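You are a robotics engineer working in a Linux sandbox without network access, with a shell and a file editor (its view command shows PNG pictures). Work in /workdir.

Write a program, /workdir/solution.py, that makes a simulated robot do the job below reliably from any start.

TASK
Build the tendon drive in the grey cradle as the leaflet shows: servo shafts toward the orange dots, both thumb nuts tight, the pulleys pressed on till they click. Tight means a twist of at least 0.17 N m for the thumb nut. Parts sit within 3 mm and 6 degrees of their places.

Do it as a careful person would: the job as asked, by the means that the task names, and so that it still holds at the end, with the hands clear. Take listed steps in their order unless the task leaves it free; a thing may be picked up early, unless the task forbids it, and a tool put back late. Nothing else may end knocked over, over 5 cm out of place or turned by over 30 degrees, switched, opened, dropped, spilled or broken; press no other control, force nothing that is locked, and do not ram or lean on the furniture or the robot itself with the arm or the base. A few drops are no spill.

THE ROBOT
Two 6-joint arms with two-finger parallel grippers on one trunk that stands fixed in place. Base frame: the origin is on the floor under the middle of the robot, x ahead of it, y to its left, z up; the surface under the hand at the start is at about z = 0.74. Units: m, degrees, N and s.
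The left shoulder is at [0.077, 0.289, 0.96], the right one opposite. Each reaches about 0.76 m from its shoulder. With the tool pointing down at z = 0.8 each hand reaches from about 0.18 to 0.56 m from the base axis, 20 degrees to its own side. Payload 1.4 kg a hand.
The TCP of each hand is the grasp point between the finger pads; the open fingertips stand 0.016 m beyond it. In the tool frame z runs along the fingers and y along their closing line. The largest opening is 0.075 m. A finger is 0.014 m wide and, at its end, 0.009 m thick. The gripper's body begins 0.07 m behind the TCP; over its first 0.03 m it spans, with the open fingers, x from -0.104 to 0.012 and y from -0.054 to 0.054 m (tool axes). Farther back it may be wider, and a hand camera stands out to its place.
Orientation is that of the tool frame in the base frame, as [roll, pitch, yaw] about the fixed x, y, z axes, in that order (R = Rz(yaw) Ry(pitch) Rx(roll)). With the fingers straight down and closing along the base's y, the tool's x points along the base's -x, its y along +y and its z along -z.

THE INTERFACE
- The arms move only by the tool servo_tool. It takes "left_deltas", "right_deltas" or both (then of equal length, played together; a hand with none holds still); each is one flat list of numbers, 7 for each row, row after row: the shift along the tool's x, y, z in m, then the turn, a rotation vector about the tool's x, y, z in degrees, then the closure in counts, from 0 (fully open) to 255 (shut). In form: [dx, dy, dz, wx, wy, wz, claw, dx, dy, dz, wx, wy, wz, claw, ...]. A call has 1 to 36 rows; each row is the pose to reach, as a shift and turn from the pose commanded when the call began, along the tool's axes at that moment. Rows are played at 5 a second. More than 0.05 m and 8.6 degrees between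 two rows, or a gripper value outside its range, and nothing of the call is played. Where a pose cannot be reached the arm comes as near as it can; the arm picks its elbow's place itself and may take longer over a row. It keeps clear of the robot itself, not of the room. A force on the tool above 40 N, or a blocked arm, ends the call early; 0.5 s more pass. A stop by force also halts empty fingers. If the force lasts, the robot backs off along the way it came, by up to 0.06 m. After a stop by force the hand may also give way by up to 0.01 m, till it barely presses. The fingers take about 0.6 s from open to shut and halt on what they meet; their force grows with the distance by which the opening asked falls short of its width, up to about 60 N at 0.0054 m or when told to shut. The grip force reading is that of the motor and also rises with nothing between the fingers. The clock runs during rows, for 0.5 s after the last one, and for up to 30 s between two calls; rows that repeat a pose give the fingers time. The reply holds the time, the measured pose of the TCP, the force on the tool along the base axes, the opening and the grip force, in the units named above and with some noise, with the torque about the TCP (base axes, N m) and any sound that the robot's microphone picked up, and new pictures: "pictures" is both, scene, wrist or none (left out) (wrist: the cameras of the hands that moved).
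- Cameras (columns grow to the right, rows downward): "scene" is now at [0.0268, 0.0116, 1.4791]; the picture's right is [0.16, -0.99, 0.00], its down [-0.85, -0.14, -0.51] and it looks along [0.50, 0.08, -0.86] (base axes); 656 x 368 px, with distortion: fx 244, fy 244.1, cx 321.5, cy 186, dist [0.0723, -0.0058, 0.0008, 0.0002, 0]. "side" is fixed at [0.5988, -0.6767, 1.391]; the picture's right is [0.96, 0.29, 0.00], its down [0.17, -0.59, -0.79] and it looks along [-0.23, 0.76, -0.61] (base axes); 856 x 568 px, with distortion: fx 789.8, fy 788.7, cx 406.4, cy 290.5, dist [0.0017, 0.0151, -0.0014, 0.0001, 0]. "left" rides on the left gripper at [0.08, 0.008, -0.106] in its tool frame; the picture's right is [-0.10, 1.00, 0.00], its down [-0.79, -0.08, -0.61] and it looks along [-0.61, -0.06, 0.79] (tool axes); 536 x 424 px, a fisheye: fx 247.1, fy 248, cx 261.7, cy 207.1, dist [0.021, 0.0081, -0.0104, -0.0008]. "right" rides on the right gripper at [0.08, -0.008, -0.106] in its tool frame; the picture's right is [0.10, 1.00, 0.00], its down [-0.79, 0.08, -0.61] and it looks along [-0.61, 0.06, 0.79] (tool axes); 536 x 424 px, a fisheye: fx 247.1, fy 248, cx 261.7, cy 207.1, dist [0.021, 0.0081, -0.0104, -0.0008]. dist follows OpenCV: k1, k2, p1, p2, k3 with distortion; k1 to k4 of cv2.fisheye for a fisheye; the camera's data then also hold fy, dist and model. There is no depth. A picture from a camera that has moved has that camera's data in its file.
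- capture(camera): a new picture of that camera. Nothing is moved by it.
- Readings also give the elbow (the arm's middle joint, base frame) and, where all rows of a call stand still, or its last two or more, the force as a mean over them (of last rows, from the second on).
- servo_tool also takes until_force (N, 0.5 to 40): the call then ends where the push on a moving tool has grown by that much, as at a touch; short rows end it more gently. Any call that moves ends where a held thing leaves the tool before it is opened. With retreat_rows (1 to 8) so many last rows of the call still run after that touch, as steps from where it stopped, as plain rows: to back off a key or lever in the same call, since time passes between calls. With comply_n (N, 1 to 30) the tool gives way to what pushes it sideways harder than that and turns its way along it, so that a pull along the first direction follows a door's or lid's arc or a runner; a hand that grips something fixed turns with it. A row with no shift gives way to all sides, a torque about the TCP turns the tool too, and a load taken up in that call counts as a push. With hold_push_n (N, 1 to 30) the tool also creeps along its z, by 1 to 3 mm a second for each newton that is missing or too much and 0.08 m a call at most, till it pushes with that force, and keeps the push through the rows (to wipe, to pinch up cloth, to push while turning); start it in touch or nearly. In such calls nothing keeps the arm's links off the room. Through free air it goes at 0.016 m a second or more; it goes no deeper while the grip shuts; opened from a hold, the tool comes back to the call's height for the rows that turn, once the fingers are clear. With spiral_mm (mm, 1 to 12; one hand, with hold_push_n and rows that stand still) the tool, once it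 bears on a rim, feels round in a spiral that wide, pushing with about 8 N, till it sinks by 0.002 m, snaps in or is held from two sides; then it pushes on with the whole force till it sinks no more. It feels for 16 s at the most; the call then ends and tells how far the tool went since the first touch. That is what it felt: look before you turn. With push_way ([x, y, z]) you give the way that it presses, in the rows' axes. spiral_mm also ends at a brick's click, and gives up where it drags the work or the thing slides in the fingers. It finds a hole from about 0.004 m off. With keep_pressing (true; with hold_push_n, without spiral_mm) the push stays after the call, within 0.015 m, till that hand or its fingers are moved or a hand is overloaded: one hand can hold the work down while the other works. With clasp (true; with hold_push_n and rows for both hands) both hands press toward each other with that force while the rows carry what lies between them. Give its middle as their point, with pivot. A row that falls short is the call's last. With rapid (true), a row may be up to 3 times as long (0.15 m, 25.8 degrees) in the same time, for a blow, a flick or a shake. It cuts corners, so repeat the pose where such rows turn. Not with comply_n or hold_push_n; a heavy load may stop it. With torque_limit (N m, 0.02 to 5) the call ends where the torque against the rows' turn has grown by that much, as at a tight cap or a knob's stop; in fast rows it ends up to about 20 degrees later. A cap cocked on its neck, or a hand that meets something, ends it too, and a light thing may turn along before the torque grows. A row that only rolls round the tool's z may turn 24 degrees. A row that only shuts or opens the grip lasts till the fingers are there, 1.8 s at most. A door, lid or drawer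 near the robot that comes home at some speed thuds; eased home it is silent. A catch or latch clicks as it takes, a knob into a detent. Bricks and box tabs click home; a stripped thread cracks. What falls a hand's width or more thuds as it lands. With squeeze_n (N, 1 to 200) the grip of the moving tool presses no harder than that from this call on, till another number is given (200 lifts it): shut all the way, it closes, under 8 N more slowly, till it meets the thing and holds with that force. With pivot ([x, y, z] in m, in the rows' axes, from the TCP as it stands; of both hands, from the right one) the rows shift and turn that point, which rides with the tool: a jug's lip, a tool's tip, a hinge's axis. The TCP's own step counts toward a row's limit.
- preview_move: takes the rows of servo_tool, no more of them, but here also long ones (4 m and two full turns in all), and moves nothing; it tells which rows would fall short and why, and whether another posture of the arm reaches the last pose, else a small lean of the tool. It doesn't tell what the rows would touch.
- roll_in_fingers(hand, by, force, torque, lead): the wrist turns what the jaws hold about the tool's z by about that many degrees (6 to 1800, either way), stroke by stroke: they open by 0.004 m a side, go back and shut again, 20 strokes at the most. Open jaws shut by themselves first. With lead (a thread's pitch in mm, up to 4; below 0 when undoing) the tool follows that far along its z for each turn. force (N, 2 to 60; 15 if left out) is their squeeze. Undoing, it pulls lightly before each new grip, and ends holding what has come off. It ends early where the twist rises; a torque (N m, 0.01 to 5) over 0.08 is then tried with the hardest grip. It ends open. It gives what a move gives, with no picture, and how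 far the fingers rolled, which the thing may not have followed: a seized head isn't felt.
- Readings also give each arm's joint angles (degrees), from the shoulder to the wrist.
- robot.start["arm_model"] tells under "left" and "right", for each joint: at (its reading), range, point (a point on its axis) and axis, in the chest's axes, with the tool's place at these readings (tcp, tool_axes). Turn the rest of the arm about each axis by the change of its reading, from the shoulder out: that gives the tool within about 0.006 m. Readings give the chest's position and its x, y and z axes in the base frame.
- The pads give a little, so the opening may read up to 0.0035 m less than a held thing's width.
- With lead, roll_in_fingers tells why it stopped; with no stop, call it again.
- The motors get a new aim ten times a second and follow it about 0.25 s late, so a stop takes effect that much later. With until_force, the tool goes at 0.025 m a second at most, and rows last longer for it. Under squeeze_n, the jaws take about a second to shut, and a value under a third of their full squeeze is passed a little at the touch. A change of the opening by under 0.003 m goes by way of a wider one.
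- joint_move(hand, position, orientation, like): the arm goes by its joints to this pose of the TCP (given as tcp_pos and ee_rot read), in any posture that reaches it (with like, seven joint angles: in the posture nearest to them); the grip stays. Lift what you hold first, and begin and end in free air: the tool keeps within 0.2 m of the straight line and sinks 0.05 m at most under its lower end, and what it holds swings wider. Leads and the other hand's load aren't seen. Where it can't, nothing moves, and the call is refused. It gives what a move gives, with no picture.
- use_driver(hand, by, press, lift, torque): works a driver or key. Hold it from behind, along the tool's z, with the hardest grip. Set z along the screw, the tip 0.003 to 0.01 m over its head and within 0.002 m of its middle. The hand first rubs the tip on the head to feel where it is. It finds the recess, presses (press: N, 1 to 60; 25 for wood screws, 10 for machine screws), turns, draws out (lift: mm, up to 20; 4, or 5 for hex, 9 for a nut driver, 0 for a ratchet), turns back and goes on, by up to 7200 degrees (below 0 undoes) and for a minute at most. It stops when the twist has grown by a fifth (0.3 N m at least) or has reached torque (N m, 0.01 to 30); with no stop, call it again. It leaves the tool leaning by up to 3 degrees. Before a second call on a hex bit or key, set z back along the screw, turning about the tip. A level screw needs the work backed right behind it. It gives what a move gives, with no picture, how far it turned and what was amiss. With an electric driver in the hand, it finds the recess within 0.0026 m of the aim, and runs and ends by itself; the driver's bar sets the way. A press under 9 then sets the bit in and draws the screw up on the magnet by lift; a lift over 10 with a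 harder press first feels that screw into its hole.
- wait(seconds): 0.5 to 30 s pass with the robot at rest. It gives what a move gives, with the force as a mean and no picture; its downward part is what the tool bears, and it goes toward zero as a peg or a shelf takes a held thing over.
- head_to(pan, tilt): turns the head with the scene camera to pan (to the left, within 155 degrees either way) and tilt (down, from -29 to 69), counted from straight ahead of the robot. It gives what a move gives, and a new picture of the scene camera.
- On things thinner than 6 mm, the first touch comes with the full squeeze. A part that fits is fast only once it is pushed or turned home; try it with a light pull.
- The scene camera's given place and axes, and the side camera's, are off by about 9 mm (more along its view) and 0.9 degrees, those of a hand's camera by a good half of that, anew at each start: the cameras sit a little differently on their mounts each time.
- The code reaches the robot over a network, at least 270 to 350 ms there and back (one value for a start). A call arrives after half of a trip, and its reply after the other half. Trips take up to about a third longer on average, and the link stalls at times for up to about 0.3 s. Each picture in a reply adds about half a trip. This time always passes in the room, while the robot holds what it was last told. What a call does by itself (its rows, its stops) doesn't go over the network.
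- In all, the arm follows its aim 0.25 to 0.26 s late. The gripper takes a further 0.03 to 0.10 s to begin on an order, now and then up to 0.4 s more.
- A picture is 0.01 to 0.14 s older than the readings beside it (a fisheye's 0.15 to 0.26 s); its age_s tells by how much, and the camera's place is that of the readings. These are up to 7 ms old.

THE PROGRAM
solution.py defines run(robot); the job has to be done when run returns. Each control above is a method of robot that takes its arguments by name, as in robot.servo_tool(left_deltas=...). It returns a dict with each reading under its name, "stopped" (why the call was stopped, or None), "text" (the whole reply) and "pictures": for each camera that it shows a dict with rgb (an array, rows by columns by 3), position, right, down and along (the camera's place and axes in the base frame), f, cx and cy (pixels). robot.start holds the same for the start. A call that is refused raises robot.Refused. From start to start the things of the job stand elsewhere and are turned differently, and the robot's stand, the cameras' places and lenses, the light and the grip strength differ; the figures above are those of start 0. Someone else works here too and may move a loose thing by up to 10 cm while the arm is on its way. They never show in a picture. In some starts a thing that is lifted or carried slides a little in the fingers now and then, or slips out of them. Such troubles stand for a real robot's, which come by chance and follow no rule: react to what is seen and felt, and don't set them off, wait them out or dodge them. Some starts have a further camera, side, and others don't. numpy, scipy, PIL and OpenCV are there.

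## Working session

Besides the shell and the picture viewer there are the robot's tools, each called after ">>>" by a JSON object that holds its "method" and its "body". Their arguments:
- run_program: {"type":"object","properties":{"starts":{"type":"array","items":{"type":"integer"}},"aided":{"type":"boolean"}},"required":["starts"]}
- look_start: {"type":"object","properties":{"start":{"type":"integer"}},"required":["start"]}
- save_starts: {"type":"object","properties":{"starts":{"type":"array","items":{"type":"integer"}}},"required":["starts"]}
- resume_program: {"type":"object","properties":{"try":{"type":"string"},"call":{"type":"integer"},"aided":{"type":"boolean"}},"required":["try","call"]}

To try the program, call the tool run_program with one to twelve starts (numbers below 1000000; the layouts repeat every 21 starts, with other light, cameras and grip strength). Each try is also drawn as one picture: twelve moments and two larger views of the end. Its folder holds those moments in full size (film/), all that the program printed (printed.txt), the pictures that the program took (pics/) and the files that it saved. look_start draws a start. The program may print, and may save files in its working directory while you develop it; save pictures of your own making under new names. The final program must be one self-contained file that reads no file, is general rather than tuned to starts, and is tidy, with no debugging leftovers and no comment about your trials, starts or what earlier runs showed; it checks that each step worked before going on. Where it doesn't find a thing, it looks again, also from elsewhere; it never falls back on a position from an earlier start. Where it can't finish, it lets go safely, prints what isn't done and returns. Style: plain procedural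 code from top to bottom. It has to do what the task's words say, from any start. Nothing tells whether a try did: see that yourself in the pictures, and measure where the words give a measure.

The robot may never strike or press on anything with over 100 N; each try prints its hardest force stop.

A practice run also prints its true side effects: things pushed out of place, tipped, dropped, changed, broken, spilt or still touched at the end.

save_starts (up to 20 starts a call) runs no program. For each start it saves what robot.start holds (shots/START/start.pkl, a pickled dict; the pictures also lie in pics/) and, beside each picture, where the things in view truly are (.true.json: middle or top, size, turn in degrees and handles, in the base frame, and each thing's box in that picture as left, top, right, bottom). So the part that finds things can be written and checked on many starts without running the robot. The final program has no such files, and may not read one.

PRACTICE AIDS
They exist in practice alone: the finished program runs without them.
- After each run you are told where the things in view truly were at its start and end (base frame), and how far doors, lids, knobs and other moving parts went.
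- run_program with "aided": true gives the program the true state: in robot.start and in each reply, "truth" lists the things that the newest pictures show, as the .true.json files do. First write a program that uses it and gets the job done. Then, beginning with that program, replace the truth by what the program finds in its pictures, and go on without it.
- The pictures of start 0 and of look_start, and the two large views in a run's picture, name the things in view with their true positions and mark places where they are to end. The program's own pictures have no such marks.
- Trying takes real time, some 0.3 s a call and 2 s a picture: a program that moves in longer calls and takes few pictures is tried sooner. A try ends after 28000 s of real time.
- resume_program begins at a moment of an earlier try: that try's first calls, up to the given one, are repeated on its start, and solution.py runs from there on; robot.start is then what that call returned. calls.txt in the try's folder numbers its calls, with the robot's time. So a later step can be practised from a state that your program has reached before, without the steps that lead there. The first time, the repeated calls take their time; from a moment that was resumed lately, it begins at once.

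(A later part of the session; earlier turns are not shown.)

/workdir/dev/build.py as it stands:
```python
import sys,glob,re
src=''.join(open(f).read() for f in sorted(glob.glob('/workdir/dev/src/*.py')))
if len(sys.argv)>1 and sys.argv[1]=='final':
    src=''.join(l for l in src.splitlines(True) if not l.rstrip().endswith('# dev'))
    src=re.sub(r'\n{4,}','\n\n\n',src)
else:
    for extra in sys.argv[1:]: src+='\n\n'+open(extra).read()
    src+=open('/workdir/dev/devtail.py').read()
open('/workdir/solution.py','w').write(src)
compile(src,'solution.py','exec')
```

```bash
cd /workdir; ls runs | tail -15; python3 dev/build.py; wc -l solution.py; cat dev/src/7_handling.py
```

```text
036_start179
036_start182
036_start184
036_start186
036_start188
037_start104
037_start164
037_start167
037_start170
037_start176
037_start179
037_start188
037_start87
037_start90
037_start95
1801 solution.py


# ---------------------------------------------------------------- taking and putting parts

LIGHT_GRIP, CARRYING_GRIP, HARDEST_GRIP = 25, 32, 200
IN_FINGERS = (0.7, 0.3, 2.0, 0.5, 1.5, 0.5)
AFTER_TOUCH = (2.0, 0.5, 0.2, 0.5, 1.5, 0.5)
SLID = (100, 0, 0, 0, 300, 0)  # how these spreads grow with a slide
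SLIDE = {"servo": 0.017, "plate": 0.009, "nut": 0.009, "pulley": 0.009}  # how far a part can slide and still be held


def inspect(job, move):
    """Measures the part of a move and its neighbours with a hand's camera. Gives the part."""
    thing, kind = move["thing"], move["thing"]["kind"]
    if thing.get("perched"):
        return thing
    job["loose"] = without(job["loose"], thing)
    sights = []
    for turn in (0, 70, -70):  # what is not clear from one side is looked at from others
        view = look_at(job, middle_of(thing), move["arm"], frame(turn=yawed(turn)) @ thing["pose"] @ move["approach"])
        sights.append((identify(view, thing, job["built"] + job["loose"], job["drops"].get(kind)) if view else dict(thing, share=0.0), view))
        found = sights[-1][0]  # dev
        note("  inspect", round(found["share"], 2), mm(middle_of(found) - middle_of(thing)), round(apart(found["pose"], thing["pose"])[1]), found["fall"])  # dev
        view and show("inspect", view, [found], job["built"])  # dev
        if not DOUBTFUL < sights[-1][0]["share"] < SURE:
            break
    found, view = max(sights, key=lambda sight: sight[0]["share"])
    relief = relief_of(job["ground"], job["built"] + job["loose"])
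    dropped = kind in job["drops"] and apart(job["drops"][kind], thing["pose"])[0] < 0.2
    if found.get("perched") or dropped and soundness(found, relief) < 0.65:
        found = max([found] + rummage(job, kind, middle_of(thing)), key=lambda each: soundness(each, relief) + 0.1 * (each is not found))
    if found.get("perched") and found["share"] > 0.45:
        job["loose"].append(found)
        return found
    distance, angle = apart(found["pose"], thing["pose"])
    if found["share"] < (DOUBTFUL if distance < 0.008 and angle < 20 else SURE):
        job["in vain"][kind].append(middle_of(thing))
        raise Setback(f"the {kind} is not where it was")
    for other in job["loose"]:
        if other["kind"] == "rest" and kind == "plate" and not other.get("bare"):
            other["pose"] = raised(found["pose"], -REST_HEIGHT)
        elif other["kind"] != "rest" and apart(other["pose"], found["pose"])[0] < 0.13:
            seen = locate(view, other, job["built"] + job["loose"] + [found], 0.012, 10, ON_TABLE_NEARBY)
            other.update(dict(seen, pose=raised(seen["pose"], (other["pose"] - seen["pose"])[2, 3])) if seen["share"] > 0.7 else {})
    job["loose"].append(dict(found, measured=True))
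    return job["loose"][-1]


def measure_load(job, arm, view):
    """Fits the held part in a picture. Till it has touched the work, it may have slid in the fingers."""
    tool, load = tool_of(arm), arm["load"]
    about = frame(carry(tool, PADS), yawed(yaw_of(tool[:, 1:]) - 90))
    slides = [0, *[ENTRY["pulley"]] * (load["kind"] == "pulley")] if load["touched"] else [0, -0.004, *np.arange(0.004, SLIDE[load["kind"]], 0.004)]
    spreads = np.add(AFTER_TOUCH if load["touched"] else IN_FINGERS, np.outer(np.abs(slides), SLID))
    spreads[:, 4] *= 0.25 if load["kind"] in ROUND else 1
    fits = [fit([view], thing_at(load["kind"], raised(tool @ load["taken"], -slide)), job["built"] + job["loose"], about, spread, (4, 3, 2, 2))
            for slide, spread in zip(slides, spreads)]
    seen = fits[np.argmax([each["share"] - 10 * abs(slide) for each, slide in zip(fits, slides)])]
    change = inv(about) @ seen["pose"] @ inv(tool @ load["taken"]) @ about  # dev
    note("    load", [round(each["share"], 2) for each in fits], mm(change[:3, 3]), np.round(np.degrees(rotvec(change)), 1), "gap", mm(gap_of(arm)), truth_miss(arm, seen))  # dev
    show("load", view, [seen], job["built"])  # dev
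    if seen["share"] > 0.3:
        load["pose"] = inv(tool) @ seen["pose"]


def clearance_at(arm, pose):
    """How high over the table the gripper is at a pose."""
    return gripper_at(pose, gap_of(arm))[:, 2].min() - TABLE


def touch_table(arm, pose):
    """Sets the open fingertips lightly on the table under a pose, and trims the arm's readings by that. Gives the change."""
    on_table = raised(pose, -clearance_at(arm, pose))
    steer(arm, on_table, 0.005)
    go(arm, bearing(arm, on_table, 3.5), 0.004)
    change = -clearance_at(arm, tool_of(arm))
    note("    table", mm(-change), arm["reply"][arm["hand"] + "_wrist_force"])  # dev
    if change < -0.0105:
        raise Setback("the hand stopped short of the table")
    arm["trim"] = raised(arm["trim"], change)
    go(arm, raised(tool_of(arm), 0.005))
    return change


def grips(arm, move):
    """Whether the fingers stand as far apart as the part of a move is wide."""
    return -0.0045 < gap_of(arm) - move["width"] < 0.0015


def within_reach(arm, pose, leeway):
    """The pose, drawn toward the shoulder by up to a leeway if the elbow would be too straight."""
    way = (shoulder_of(arm["hand"]) - pose[:3, 3]) * [1, 1, 0]
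    for step in np.arange(0, leeway, 0.0005):
        nearer = frame(step * way / np.linalg.norm(way)) @ pose
        if joints_for(arm["hand"], nearer)[2] > 25 and np.isfinite(strain_at(arm, nearer)):
            return nearer
    raise Setback("the part is out of this grasp's reach")


def take(arm, move, pose):
    """Grips the part that lies at a pose and lifts it."""
    target = pose @ move["approach"]
    settle(arm, within_reach(arm, target, 0.005), 0.0012)
    grip(arm, HARDEST_GRIP if move["thing"]["kind"] == "pulley" and move["place"] is not None else CARRYING_GRIP)
    note("  gripped", mm(gap_of(arm)), mm(move["width"]), arm["reply"][arm["hand"] + "_grip_force"], mm((tool_of(arm) - target)[:3, 3]))  # dev
    if not grips(arm, move):
        raise Setback(f"the fingers missed the {move['thing']['kind']}")
    taken = frame((inv(tool_of(arm)) @ target)[:3, 3] * [1, 0, 1]) @ inv(move["grasp"])
    arm["load"] = dict(thing_at(move["thing"]["kind"], taken), taken=taken, touched=False, opening=move["gap"], origin=move["origin"])
    arm["clicked"] = False
    rise(arm, 0.028, to_hover=True)


def fetch(job, move):
    """Comes down on the part of a move, sighting it from above and from between the fingers, and takes it up."""
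    arm, thing, approach = move["arm"], move["thing"], move["approach"]
    job["loose"] = without(job["loose"], thing)
    others, height_spread = job["built"] + job["loose"], 2.5
    make_way(job, arm)
    arm["opening"] = move["gap"]
    travel(arm, hover_over(arm, thing["pose"] @ approach))
    above = look(arm)
    thing = locate(above, thing, others, 0.015, 0)
    note("  sight", round(thing["share"], 2), mm((thing["pose"] - move["thing"]["pose"])[:3, 3]), truth_miss(arm, thing))  # dev
    show("above", above, [thing], others)  # dev
    if thing["share"] < DOUBTFUL:
        raise Setback(f"the {thing['kind']} is not where it was")
    arm["failed"].append(thing["pose"] @ approach)
    target = within_reach(arm, thing["pose"] @ approach, 0.015)
    settle(arm, raised(target, 0.02), 0.002)
    heights = gripper_at(target, move["gap"])[:, 2] - TABLE
    if heights.min() < 0.005 and GRIPPER[heights.argmin(), 2] > 0 and not thing.get("perched"):
        above["pose"], height_spread = raised(above["pose"], touch_table(arm, target)), 0.3
        thing = locate(above, thing, others, 0.008, 0)
    else:
        steer(arm, raised(target, 0.003), 0.008)
    close, about, spread = look(arm), frame(middle_of(thing)), (3, 3, height_spread, 0.01, 0.01, 3)
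    alone = fit([close], thing, others, about, spread, WIDE_RADII)  # dev
    if len(edges_of(close, thing, others)[0]) > 20 and fit([close], thing, others, about, spread, WIDE_RADII)["share"] < 0.12:
        show("close", close, [alone], others)  # dev
        raise Setback(f"the {thing['kind']} is not where it was")
    before = thing  # dev
    sight = above["pose"][:3, 3] - middle_of(thing)
    shifts = [frame(steps * height_spread / 1e3 * sight / sight[2]) for steps in (0, 1.6, -1.6)]  # the first picture leaves open how far off it is
    thing = max((fit([above, close], dict(thing, pose=shift @ thing["pose"]), others, shift @ about, spread, WIDE_RADII) for shift in shifts),
                key=lambda seen: seen["share"])
    note("  sight", round(alone["share"], 2), round(thing["share"], 2), mm((alone["pose"] - before["pose"])[:3, 3]), mm((thing["pose"] - before["pose"])[:3, 3]), truth_miss(arm, thing))  # dev
    show("close", close, [thing], others)  # dev
    for rest in loose_of(job, "rest") if thing["kind"] == "plate" else ():
        rest["bare"] = True
    move["origin"] = thing["pose"] @ approach @ inv(move["grasp"])
    take(arm, move, thing["pose"])
    arm["failed"].pop()


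def draw_nearer(job, plate):
    """Hooks the fingers behind one rail of the rest, and draws it a little toward the arm with the plate on it."""
    rest = frame([*plate["pose"][:2, 3], TABLE], yawed((yaw_of(plate["pose"]) + 90) % 180 - 90))
    hooks = rest @ [grasp_at(heading, tilt, (0.046, y), 0.006) for y in (-0.062, 0.062) for heading in range(-20, 21, 10) for tilt in (45, 50)]
    reliefs, way = reliefs_of(job["ground"], job["built"] + [thing for thing in job["loose"] if thing["kind"] in SMALL]), -rest[:3, 0]
    costs = np.array([costs_at(arm, hooks, 0.003, reliefs) + costs_at(arm, frame(0.056 * way) @ hooks, 0.003, reliefs) for arm in job["arms"]])
    if np.isinf(costs.min()):
        raise Setback("the plate is out of the hands' reach")
    arm, hook = job["arms"][costs.min(1).argmin()], hooks[costs.min(0).argmin()]
    note("  hook", np.round(costs.min(1), 1), mm(hook[:3, 3]), np.round(joints_for(arm["hand"], hook)))  # dev
    make_way(job, arm)
    arm["opening"] = 0.003
    travel(arm, hover_over(arm, hook))
    seen = locate(look(arm), plate, job["built"] + job["loose"], 0.008, 0)
    note("  sight", round(seen["share"], 2), mm((seen["pose"] - plate["pose"])[:3, 3]), truth_miss(arm, seen))  # dev
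    if seen["share"] < DOUBTFUL:
        raise Setback("the plate is not where it was")
    steer(arm, seen["pose"] @ inv(plate["pose"]) @ hook, 0.01)
    job["drawn"] = True
    for _ in range(4):
        if apart(tool_of(arm), aim_of(arm))[0] < 0.012:
            go(arm, frame(0.014 * way) @ aim_of(arm), 0.004)
            note("    drawn", mm((tool_of(arm) - aim_of(arm))[:3, 3]), arm["reply"][arm["hand"] + "_wrist_force"])  # dev
            show("drawn", look(arm), [], [])  # dev
            note([(t["name"], t["centre"], t["yaw"], t["tilt"]) for t in arm["reply"].get("truth", []) if "plate" in t["name"]])  # dev
    go(arm, frame(-0.004 * way) @ tool_of(arm))
    rise(arm, 0.028, to_hover=True)


def holding_at(arm, pose):
    """The tool's pose that has the held part at a pose."""
    return pose @ inv(arm["load"]["pose"])


def let_go(arm, opening):
    """Takes the strain off the arm, opens the fingers and lifts them clear."""
    if arm["load"]:
        go(arm, tool_of(arm))
    arm["load"] = None
    open_to(arm, opening)
    rise(arm, 0.04)


def set_down(job, arm, goal):
    """Lowers the held part over a pose till it or the fingers touch, and lets it go."""
    kind, opening = arm["load"]["kind"], arm["load"]["opening"]
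    travel(arm, hover_over(arm, holding_at(arm, goal)))
    measure_load(job, arm, look(arm))
    low = raised(holding_at(arm, goal), max(0, -clearance_at(arm, holding_at(arm, goal))))
    steer(arm, raised(low, 0.008))
    steer(arm, low, 0.005)
    go(arm, bearing(arm, low, 3.5), 0.004)
    note("  set down", mm((load_of(arm)["pose"] - goal)[:3, 3]))  # dev
    let_go(arm, opening)
    if goal[2, 2] > 0.9:
        job["loose"].append(dict(thing_at(kind, frame(goal[:3, 3], yawed(yaw_of(goal)))), measured=True))
    else:
        job["drops"][kind] = goal
    show("down", look(arm), job["loose"][-1:], [])  # dev


# ---------------------------------------------------------------- fitting parts in the cradle

ENTRY = {"servo": 0.018, "plate": 0.0165, "nut": 0.0117, "pulley": 0.006}  # how high over its place a part first meets the work
HOME = {"servo": 0.009, "plate": 0.0045, "nut": 0.009, "pulley": -0.0015}  # under what height it reads when it is pressed in
PRESS = {"servo": 4, "plate": 5, "nut": 3, "pulley": 19}
PROBES = ((0, 0), (0, 0), (0, 0), (2, 0), (-2, 0), (0, 1.5), (0, -1.5), (4, 0), (-4, 0), (0, 0), (2, 0), (-2, 0))  # mm along and across the view
TIGHT = 0.29  # the twist to which the nuts are turned, over that of a free one, in N m


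def miss_of(arm, goal):
    """How far the held part lies from a goal."""
    return (load_of(arm)["pose"] - goal)[:3, 3]


def report(arm, goal, tag):  # dev
    note("   ", tag, mm((load_of(arm)["pose"] - goal)[:3, 3]), np.round(np.degrees(rotvec(inv(goal) @ load_of(arm)["pose"])), 1), "F", arm["reply"][arm["hand"] + "_wrist_force"], "click" * arm["clicked"])  # dev


def insert(job, arm, goal):
    """Lowers the held part into its place and presses it home. Where it lands on the work instead, that
    tells how low it sits in the fingers, and the camera tells how to aim better."""
    load, lead = arm["load"], np.zeros(3)
    kind, entry = load["kind"], ENTRY[load["kind"]]
    measure_load(job, arm, look_at_work(job, arm))
    steer(arm, holding_at(arm, raised(goal, entry + 0.008)))
    measure_load(job, arm, look_at_work(job, arm))
    for probe in PROBES:
        aim = frame(lead + yawed(yaw_of(tool_of(arm)[:, 1:]) - 90) @ [*probe, 0] / 1e3) @ goal
        settle(arm, holding_at(arm, raised(aim, entry + 0.004)))
        report(arm, goal, "lined")  # dev
        steer(arm, holding_at(arm, raised(aim, entry - 0.003)), 0.003)
        go(arm, bearing(arm, holding_at(arm, raised(aim, entry)), 3), 0.004)
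        report(arm, goal, "landed")  # dev
        entered = miss_of(arm, goal)[2] < entry - 0.003
        if entered or kind == "pulley":
            go(arm, bearing(arm, holding_at(arm, aim), PRESS[kind] - 3 * (not entered)), 0.005)
            report(arm, goal, "pressed")  # dev
            if miss_of(arm, goal)[2] < HOME[kind] and np.linalg.norm(miss_of(arm, aim)[:2]) < 0.005 or kind == "pulley" and arm["clicked"]:
                return
            go(arm, bearing(arm, holding_at(arm, raised(aim, entry)), 2), 0.008)
        load["taken"] = load["pose"] = inv(tool_of(arm)) @ raised(load_of(arm)["pose"], entry - miss_of(arm, goal)[2])
        load["touched"] = True
        measure_load(job, arm, look_at_work(job, arm))
        report(arm, goal, "stuck")  # dev
        if kind == "pulley" and (arm["clicked"] or miss_of(arm, goal)[2] < entry / 2 and np.linalg.norm(miss_of(arm, goal)[:2]) < 0.004):
            return
        lead = np.clip(-0.5 * miss_of(arm, aim), -0.0012, 0.0012) * [1, 1, 0]
        go(arm, raised(tool_of(arm), 0.009), 0.008)
    raise Setback(f"the {kind} does not go in")


def press_home(arm, move):
    """Presses with the shut fingertips on a pulley that sits on its shaft, till it has clicked and stays so."""
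    pose = move["goal"] @ move["grasp"]
    pose = frame(carry(move["goal"], BOUNDS["pulley"]["hi"] * UP) - carry(pose, FINGERTIPS)) @ pose
    open_to(arm, 0.003)
    for force in (14, 18, 22):
        settle(arm, raised(pose, 0.006))
        go(arm, bearing(arm, pose, force), 0.005)
        note("    thumb", mm((tool_of(arm) - pose)[:3, 3]), arm["reply"][arm["hand"] + "_wrist_force"], arm["clicked"])  # dev
        go(arm, raised(pose, 0.006), 0.008)
        if arm["clicked"]:
            rise(arm, 0.025)
            return
    raise Setback("the pulley does not click")


def turn_gently(arm, begin, axis, degrees, limit):
    """Turns the held nut clockwise in small steps, till the twist stays over a limit or the grip slips. Gives the twists."""
    twists, gap = [], gap_of(arm)
    for angle in range(5, degrees + 1, 5):
        if play(arm, [spun(begin, axis, -angle)] * 3) or gap_of(arm) < gap - 0.0012:
            break
        twists.append(arm["reply"][arm["hand"] + "_torque"][2])
        if len(twists) > 2 and np.median(twists[-3:]) > limit:
            break
    note("    twists", twists, mm(gap), mm(gap_of(arm)), mm(carry(tool_of(arm), PADS) - axis), true_yaw(arm, axis) if limit < 9 else "")  # dev
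    return twists


def start_nut(arm, goal):
    """Starts the held nut on its thread, and notes the twist of a nut that runs free."""
    twists = turn_gently(arm, bearing(arm, holding_at(arm, raised(goal, 0.0057)), 2), goal[:3, 3], 35, np.inf)
    arm["free twist"], arm["load"] = np.median(twists or arm["free twist"]), None


def screw_down(arm, move):
    """Runs the nut down its stud stroke by stroke with a light grip, and tightens it with a hard one."""
    axis, stroke, low = move["goal"][:3, 3], min(round(STROKE_COST / move["ease"]), 210), move["goal"] @ move["grasp"]
    high, angles = raised(low, 0.003), np.linspace(0, -stroke, int(stroke / 22) + 2)
    seated, twists, free = False, [], arm["free twist"]
    for _ in range(4000 // stroke + 10):
        open_to(arm, move["width"] + 0.01)
        turned = (yaw_of(high[:, 1:]) - yaw_of(tool_of(arm)[:, 1:]) + 20) % 360 - 21
        play(arm, [spun(high, axis, angle) for angle in angles[angles > -turned][::-1]], rapid=True)
        settle(arm, low) if seated else steer(arm, high)
        grip(arm, HARDEST_GRIP if seated else LIGHT_GRIP)
        if not grips(arm, move):
            raise Setback("the fingers missed the nut on its stud")
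        if seated:
            twists += turn_gently(arm, aim_of(arm), axis, min(stroke, 60), free + TIGHT)
            if np.median(twists[-3:]) > free + TIGHT or len(twists) > 40 and np.median(twists[-9:]) > free + 0.8 * TIGHT:
                return
            seated = np.mean(twists[-6:]) > free + 0.08
        else:
            seated, twists = play(arm, [spun(high, axis, angle) for angle in angles[1:]], rapid=True, torque_limit=0.15), [0.0] * 2
            note("    stroke", stroke, round(turned), seated, arm["reply"][arm["hand"] + "_torque"][2], mm(gap_of(arm)), mm(carry(tool_of(arm), PADS) - axis))  # dev
    raise Setback("the nut does not come tight")


def seen_in_cradle(job, move):
    """Looks from above for the part of a move at its place, or else over it. Gives it as seen, and whether it sits."""
    arm, kind, goal = move["arm"], move["thing"]["kind"], move["goal"]
    view, others = look_at_work(job, arm), job["built"] + job["loose"]
    fits = [fit([view], thing_at(kind, raised(goal, share * ENTRY[kind])), others, goal, (3, 3, 3, 2, 2, 3), (6, 4, 3, 2)) for share in (0, 0.5, 1)]
    sits = fits[0]["share"] > 0.35 and apart(fits[0]["pose"], goal)[0] < 0.003
    note("  check", [round(seen["share"], 2) for seen in fits], mm((fits[0]["pose"] - goal)[:3, 3]), np.round(np.degrees(rotvec(inv(goal) @ fits[0]["pose"])), 1), truth_miss(arm, thing_at(kind, goal)))  # dev
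    show("check", view, fits[:1], job["built"])  # dev
    return fits[0] if sits else max(fits, key=lambda seen: seen["share"]), sits


def install(job, move):
    """Fits the part of a move in its place, lets it go and looks whether it sits."""
    arm, kind, goal = move["arm"], move["thing"]["kind"], move["goal"]
    if arm["load"]:
        arm["trim"] = np.eye(4)
        travel(arm, raised(holding_at(arm, goal), ENTRY[kind] + 0.025))
    job["begun"] = move
    if arm["load"]:
        insert(job, arm, goal)
    if kind == "nut":
        if arm["load"]:
            start_nut(arm, goal)
        screw_down(arm, move)
    let_go(arm, move["width"] + LOOSE)
    if not seen_in_cradle(job, move)[1]:
        raise Setback(f"the {kind} does not sit in its place")
    if kind == "pulley" and not arm["clicked"]:
        press_home(arm, move)
    job["built"].append(dict(thing_at(kind, goal), place=move["place"]))
    job["begun"] = None


def go_on_with(job, move):
    """Looks again at a place where a fitting went wrong. A part that lies there is taken up and fitted anew,
    unless it is a nut on its stud or a pulley that has clicked home."""
    arm, kind, goal = move["arm"], move["thing"]["kind"], move["goal"]
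    make_way(job, arm)
    arm["opening"], arm["trim"], job["begun"] = move["width"] + LOOSE, np.eye(4), None
    travel(arm, raised(goal @ move["grasp"], 0.04))
    seen, sits = seen_in_cradle(job, move)
    if seen["share"] < 0.3:
        raise Setback(f"the {kind} is no longer at its place")
    pose = frame(seen["pose"][:3, 3], goal[:3, :3])
    steer(arm, raised(pose @ move["grasp"], 0.003), 0.015)
    if not (kind == "pulley" and sits and arm["clicked"] or kind == "nut" and np.linalg.norm((pose - goal)[:2, 3]) < 0.003):
        take(arm, dict(move, approach=move["grasp"]), pose)
    install(job, move)
```

```bash
cd /workdir; cat dev/src/8_run.py dev/src/4_planning.py
```

```text
# ---------------------------------------------------------------- the job

def move_next(job, kind):
    """Takes one part of a kind to its place, or a step toward it."""
    if job["begun"]:
        go_on_with(job, job["begun"])
        return
    things = seek(job, kind)
    move = plan_move(job, [thing for thing in things if any(thing["fall"]) or thing.get("perched")][:1] or things)
    for _ in range(2):
        tell(move)  # dev
        arm = move["arm"]
        move = plan_move(job, [inspect(job, move)])
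        if move["arm"] is arm:
            break
    tell(move)  # dev
    thing = move["thing"]
    if move["cost"] > LAST_RESORT and kind == "plate" and not job["drawn"] and kind not in job["drops"]:
        draw_nearer(job, thing)
        return
    if np.isinf(move["cost"]) and kind in SMALL:  # at the end of the reach it is seen at a slant, and may be nearer than it seems
        thing["pose"] = frame((shoulder_of(arm["hand"]) - thing["pose"][:3, 3]) * [0.02, 0.02, 0]) @ thing["pose"]
        move = plan_move(job, [thing])
        tell(move)  # dev
    if np.isinf(move["cost"]):
        raise Setback(f"the {kind} is out of the hands' reach")
    fetch(job, move)
    checkpoint(job, move, "held")  # dev
    if move["place"] is None:
        set_down(job, move["arm"], move["goal"])
    else:
        install(job, move)


def recover(job, arm):
    """Frees a hand after a setback. A part that it still holds goes back to where it came from."""
    load = arm["load"]
    if load and gap_of(arm) > 0.01:
        job["begun"] = None
        rise(arm, 0.03)
        set_down(job, arm, load["origin"])
    else:
        if load:
            job["drops"][load["kind"]], job["in vain"][load["kind"]] = load_of(arm)["pose"], []
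        arm["load"] = None
        let_go(arm, max(0.035, gap_of(arm) + 0.01) if gap_of(arm) < 0.06 else 0.075)
        show("setback", look(arm), [], [])  # dev


def attempt(job, step, *arguments):
    """Does a step; after a setback, frees the hands. Tells whether the step worked."""
    try:
        step(job, *arguments)
        return True
    except (Setback, job["robot"].Refused) as setback:
        print(setback)
        note("SETBACK", setback)  # dev
    for _, arm in itertools.product(range(3), job["arms"]):
        try:
            if not arm["parked"]:
                recover(job, arm)
                park(arm)
        except (Setback, job["robot"].Refused) as setback:
            print(setback)
            note("SETBACK", setback)  # dev
    return False


def build(job):
    """Fits the parts in the leaflet's order; it stops at a kind of part that fails time after time."""
    for kind in PLACES:
        worked = []
        while missing(job, kind) and len(worked) < 30 and worked[-7:] != [False] * 7:
            checkpoint(job, None, kind)  # dev
            worked.append(attempt(job, move_next, kind))
        if missing(job, kind):
            break
    attempt(job, make_way)
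    checkpoint(job, None, "end")  # dev


def run(robot):
    job = {"robot": robot, "arms": [new_arm(robot, hand) for hand in SIDE], "built": [], "loose": [],
           "ground": np.zeros(GRID.shape[:2], np.float32), "drops": {}, "drawn": False, "begun": None, "in vain": {kind: [] for kind in PLACES}}
    if attempt(job, calibrate) or attempt(job, calibrate):
        build(job)
    undone = [f"{len(missing(job, kind))} x {kind}" for kind in PLACES if missing(job, kind)]
    print("Not done: " + ", ".join(undone) if undone else "The tendon drive is built.")


# ---------------------------------------------------------------- choosing grasps

def gripper_points():
    """Points on the gripper, its camera and the wrist in mm: x, y, z, and how far each moves with the opening."""
    points = []
    for z in range(16, -45, -4):
        front, thick = np.interp(-z, (-16, -1, 19, 36, 45), (-6, -16, -32, -49, -62)), np.interp(-z, (-16, 12, 35, 50), (8, 9, 16, 22))
        points += itertools.product(np.linspace(front, 7.5, int(-front / 7) + 3), (0, thick), [z])
    points += itertools.product(np.linspace(-100, 8, 8), (0, 12, 25), [-45])
    fingers = [(x, y * side, z, side / 2) for x, y, z in points for side in (-1, 1)]
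    body = itertools.product(np.linspace(-104, 12, 6), np.linspace(-54, 54, 6), [-70], [0])
    camera = [(x, y, z, 0) for x, z in ((70, -113), (80, -106), (86, -101), (97, -116), (107.5, -131.5)) for y in range(-21, 22, 7)]
    wrist = itertools.product((-80, -8), (-36, 36), [-195], [0])
    return np.array([*fingers, *body, *camera, *wrist], float)


GRIPPER = gripper_points()
HEADROOM = 0.006 * (GRIPPER[:, 2] < -44)  # kept over things by the points that are far from the fingertips
PADS, FINGERTIPS = np.array([0, 0, 0.008]), np.array([0.005, 0, 0.016])
MARGINS = (2, 4, 7, 12, 20)  # room beside the gripper, in mm
LAST_RESORT = 1000
CRAMPED = (np.inf, 2 * LAST_RESORT, 9, 5, 2.5, 1, 0)  # the cost of hitting a thing, of brushing it, and of having each of the margins
HOVER, LOOSE = 0.055, 0.007
STAND_FRONT, STAND_TOP = 0.185, 0.885  # the robot's own stand
STROKE_COST = 600  # for a nut, this over the length of its strokes
TIPPING = 80  # by how much a fallen part is turned toward upright in one move
FAR_GRASPS = (  # for round parts at the end of the reach: tilt, the fingertips' height and how short of the middle the pads are in mm, cost
    (53, 2, 2, 7), (55, 2, 2, 8), (56, 3, 4, 10), (53, 6, 3, 11), (57, 5, 4, 13), (50, 8, 4, 14), (54, 8.5, 4, 16), (58, 8, 4, 17))
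SPINS = np.array([frame(turn=yawed(angle)) for angle in range(0, 360, 10)])


def gripper_at(poses, gap):
    """The gripper's points for a tool pose, or for a stack of them."""
    points = GRIPPER[:, :3] / 1e3 + np.outer(GRIPPER[:, 3], [0, gap, 0])
    return points @ np.swapaxes(poses[..., :3, :3], -1, -2) + poses[..., None, :3, 3]


def grasp_at(heading, tilt, place, lowest, roll=0.0):
    """The tool's pose on a thing, with the pads at a place and their lowest corner at a height."""
    turn = tool_turn(heading, tilt, roll)
    return frame([*(place - (turn @ PADS)[:2]), lowest - 0.016 * turn[2, 2] + 0.007 * abs(turn[2, 0])], turn)


@functools.cache
def grasps_for(kind, fall):
    """For each way to hold a part: the tool's pose on it, the skew with which the tool comes to it, the width there,
    the opening to come with, the cost, and whether the part can be fitted so or only be put somewhere better."""
    if any(fall):
        lie, size = lying(kind, fall), BOUNDS[kind]["hi"] * [2, 2, 1]
        *place, height = carry(lie, [0, 0, 0.0287 if kind == "servo" else 0.007])
        ways = [(fall[0], size[0 if fall[0] else 1])] + [(90, size[2])] * (fall == ON_EDGE)
        rows = [(inv(lie) @ grasp_at(heading + turn, tilt, place, max(0.002, height - 0.011, tilt / 1e3 - 0.051)), 0, width, width + 0.014,
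                 abs(tilt - 10) / 20, False) for turn, width in ways for heading in (0, 180) for tilt in np.arange(-32, 59, 3)]
        rows += [(inv(lie) @ grasp_at(heading, tilt, carry(lie, [-0.009, 0, 0.0192])[:2], 0.004), 0, 0.036, 0.048, 5, False)
                 for heading in (0, 180) for tilt in range(-20, 21, 10) if fall[0]]
    elif kind == "servo":
        rows = [(grasp_at(heading, tilt, (0, 0), 0.0215), 0, 0.0196, 0.034, tilt / 12, tilt <= 35) for heading in (0, 180) for tilt in range(0, 56, 5)]
        rows += [(grasp_at(heading, tilt, (0, 0), 0.0215), 0, 0.054, 0.068, 3 + tilt / 12, False) for heading in (90, 270) for tilt in range(0, 56, 5)]
        rows += [(grasp_at(90 - 90 * end, 55, (-0.012 * end, 0), 0.0215), skew, 0.0196, 0.04, 9 + abs(skew) / 3, False)
                 for end in (-1, 1) for skew in (-14, 0, 14)]
    elif kind == "plate":
        levels = [(-0.004, 0, 0), (0.0001, 0, 1), (-0.002, -12, 30), (-0.002, 12, 30)]
        levels += [(-0.005 - abs(roll) / 12e3, roll, abs(roll) / 2) for roll in (-12, -8, -4, 4, 8, 12)]
        rows = [(grasp_at(90 * end, tilt, (0, along / 1e3), lowest, roll), 0, 0.0468, 0.06,
                 cost + tilt ** 2 / 500 + abs(along) / 10 + 10 * (abs(along) == 90), tilt <= 40 and abs(along) <= 40 and cost < 30)
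                for end in (-1, 1) for tilt in range(-20, 51, 10) for along in (*range(-40, 41, 10), -84 * end, -90, 90) for lowest, roll, cost in levels]
    else:
        width, lowest = 2 * BOUNDS[kind]["hi"][0], 0.003 if kind == "nut" else 0.002
        rows = [(grasp_at(0, tilt, (0, 0), lowest), 0, width, width + 0.014, tilt / 8, tilt <= 30) for tilt in range(0, 51, 5)]
        rows += [(frame(turn=yawed(heading)) @ grasp_at(0, tilt, (-short / 1e3, 0), low / 1e3), 0, width, width + 0.014, cost, False)
                 for tilt, low, short, cost in FAR_GRASPS for heading in (0, 5)]
    grasps = dict(zip(("pose", "skew", "width", "gap", "cost", "fits"), map(np.array, zip(*rows))))
    return dict(grasps, approach=np.array([spun(pose, carry(pose, PADS), skew) for pose, skew in zip(grasps["pose"], grasps["skew"])]))


def cells_of(points):
    return ((points[..., :2] - GRID[0, 0, :2] + STEP / 2) * 1e3)[..., ::-1]


def relief_of(ground, things):
    """A map of the height of all that stands on the table, a pixel to a mm."""
    heights = cv2.resize(ground, None, fx=STEP * 1e3, fy=STEP * 1e3, interpolation=cv2.INTER_NEAREST)
    solids = [carry(thing["pose"], outline([shape], np.ones(3), 0.002)[0]) for thing in things for shape in SHAPES[thing["kind"]]]
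    for points in sorted(solids, key=lambda points: points[:, 2].max()):
        cv2.fillConvexPoly(heights, cv2.convexHull(np.rint(cells_of(points)).astype(np.int32)), points[:, 2].max() - TABLE)
    return heights


def reliefs_of(ground, things):
    """That map a little too low, and then a little too high and widened by each of the margins."""
    heights = relief_of(ground, things)
    reliefs, heights = [heights - 0.003], np.where(heights > 0.001, heights + 0.002, heights)
    for growth in np.diff((0, *MARGINS)):
        heights = cv2.dilate(heights, cv2.getStructuringElement(cv2.MORPH_ELLIPSE, (2 * growth + 1, 2 * growth + 1)))
        reliefs.append(heights)
    return reliefs


def strain_at(arm, poses):
    """The cost of poses to the joints: infinite beyond a limit, and high where the elbow is so straight that the arm wobbles."""
    joints = joints_for(arm["hand"], poses)
    room = np.minimum(joints - np.maximum(LOW, LOW + arm["offsets"]), HIGH + arm["offsets"] - joints).min(-1)
    return np.where(room > 0, 3 / (1 + np.abs(room) / 4) + np.interp(joints[..., 2], (22, 28, 32, 38, 46), (40, 14, 6, 2.5, 0)), np.inf)


def costs_at(arm, poses, gaps, reliefs, hover=HOVER):
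    """How ill the tool comes down to each of a stack of poses; infinite where it can't."""
    costs = (strain_at(arm, poses) + strain_at(arm, raised(poses, hover))) / 2
    for failed in arm["failed"]:
        costs += 4 * (np.abs((poses - failed) * [1, 1, 1, 15]).max((-1, -2)) < 0.3)
    gaps = np.broadcast_to(gaps, costs.shape)
    for gap in np.unique(gaps):
        some = np.isfinite(costs) & (gaps == gap)
        points = gripper_at(poses[some], gap)
        cells = cells_of(points)
        heights = np.where((points[..., 0] < STAND_FRONT) & (points[..., 2] < STAND_TOP), -1, points[..., 2] - TABLE)
        heights = np.maximum(heights - HEADROOM, np.minimum(heights, 0.001))
        costs[some] += np.take(CRAMPED, sum((heights > pixels_at(relief, cells)).all(-1) for relief in reliefs))
    return costs


def grasp_costs(arm, kind, pose, tools, gaps, reliefs, hover=HOVER):
    """The costs of the tool's poses on a part, by grasp and by spin; only round parts have more than one spin."""
    spins = SPINS if kind in ROUND else SPINS[:1]
    return costs_at(arm, pose @ spins @ tools[:, None], gaps[:, None], reliefs, hover)


def longest_stroke(costs):
    """The spin at which the longest clockwise run of possible spins begins, and its length in degrees."""
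    runs = [np.argmax(np.isinf(np.roll(costs[::-1], first + 1))) for first in range(len(costs))]
    return int(np.argmax(runs)), 10 * (max(runs) - 1)


def fitting_costs(arm, kind, pose, reliefs):
    """Like grasp_costs, for putting a part in its place in the cradle; a nut needs room for long strokes."""
    grasps = grasps_for(kind, UPRIGHT)
    costs = grasp_costs(arm, kind, pose, grasps["pose"], grasps["width"] + LOOSE, reliefs, 0.04) + np.where(grasps["fits"], 0, np.inf)[:, None]
    for row in costs if kind == "nut" else ():
        first, length = longest_stroke(np.where(row < 8, row, np.inf))
        row[:] = np.inf
        row[first] = STROKE_COST / length if length >= 40 else np.inf
    return costs


def best_move(arm, thing, picking, goal, placing):
    """The cheapest grasp to take a thing to a goal with, given the costs at both ends."""
    grasps = grasps_for(thing["kind"], thing["fall"])
    totals = picking.min(1) + placing.min(1) + grasps["cost"]
    best = totals.argmin()
    return {"arm": arm, "thing": thing, "cost": totals[best], "width": grasps["width"][best], "gap": grasps["gap"][best],
            "grasp": grasps["pose"][best], "approach": SPINS[picking[best].argmin()] @ grasps["approach"][best],
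            "goal": goal @ SPINS[placing[best].argmin()], "place": None, "ease": placing[best].min()}


def free_spots(job, kind, fall, reliefs):
    """Some poses for a part on the bare table, clear of all else, from those nearest to the cradle and the robot.
    One that is not upright may roll, and keeps farther from the table's edge."""
    bounds = cv2.dilate(job["ground"], np.ones((31, 31) if any(fall) else (15, 15), np.uint8))
    spots = GRID[::8, ::8][bounds[::8, ::8] == 0]
    distances = np.linalg.norm(spots - job["built"][0]["pose"][:3, 3] + [0.1, 0, 0], axis=1)
    spots = spots[np.argsort(distances)[:(distances < 0.45).sum()]]
    poses = np.array([frame(spot) for spot in spots])[:, None] @ SPINS[::3] @ lying(kind, fall)
    points = points_of(thing_at(kind, np.eye(4)))[::3] @ np.swapaxes(poses[..., :3, :3], -1, -2) + poses[..., None, :3, 3]
    poses = poses[~pixels_at(reliefs[-1], cells_of(points)).any(-1)][:900]
    return poses[::11 if len(poses) > 500 else 5 if len(poses) > 200 else 1]


def plan_move(job, things):
    """The best next move for one of some like things: to its place, or toward upright if it has fallen over,
    or else to a spot from which that can be done."""
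    arms, kind, fall = job["arms"], things[0]["kind"], things[0]["fall"]
    standing = without(job["loose"], things[0]) if things[0].get("perched") else job["loose"]
    grasps, reliefs = grasps_for(kind, fall), reliefs_of(job["ground"], job["built"] + standing)

    def picking_at(pose, reliefs):
        return {arm["hand"]: grasp_costs(arm, kind, pose, grasps["approach"], grasps["gap"], reliefs) for arm in arms}

    def placing_at(arm, pose):
        play_room = REST_HEIGHT if kind == "plate" else 0.004 * any(fall)
        return grasp_costs(arm, kind, raised(pose, play_room), grasps["pose"], grasps["gap"], reliefs)

    def direct_move(thing, picking):
        return min((dict(best_move(arm, thing, picking[arm["hand"]], goal, placing), place=number)
                    for arm, number, goal, placing in ends), key=lambda move: move["cost"])

    if any(fall):
        tipped = np.multiply(fall, max(0, 1 - TIPPING / np.linalg.norm(fall)))
        ends = [(arm, None, goal, placing_at(arm, goal)) for goal in free_spots(job, kind, tipped, reliefs) for arm in arms]
    else:
        goals = {number: job["built"][0]["pose"] @ place for number, place in missing(job, kind).items()}
        ends = [(arm, number, goal, fitting_costs(arm, kind, goal, reliefs)) for number, goal in goals.items() for arm in arms]
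    starts = [(thing, picking_at(thing["pose"], reliefs_of(job["ground"], job["built"] + without(job["loose"], thing)))) for thing in things]
    best = min((direct_move(thing, picking) for thing, picking in starts), key=lambda move: move["cost"])
    for pose in free_spots(job, kind, fall, reliefs) if best["cost"] > 13 else ():
        onward = direct_move(thing_at(kind, pose, fall), picking_at(pose, reliefs))["cost"] + 6
        for arm in arms if onward < best["cost"] else ():
            placing = placing_at(arm, pose)
            for thing, picking in starts:
                move = best_move(arm, thing, picking[arm["hand"]], pose, placing)
                best = min(best, dict(move, cost=move["cost"] / 2 + onward), key=lambda move: move["cost"])
    return best
```

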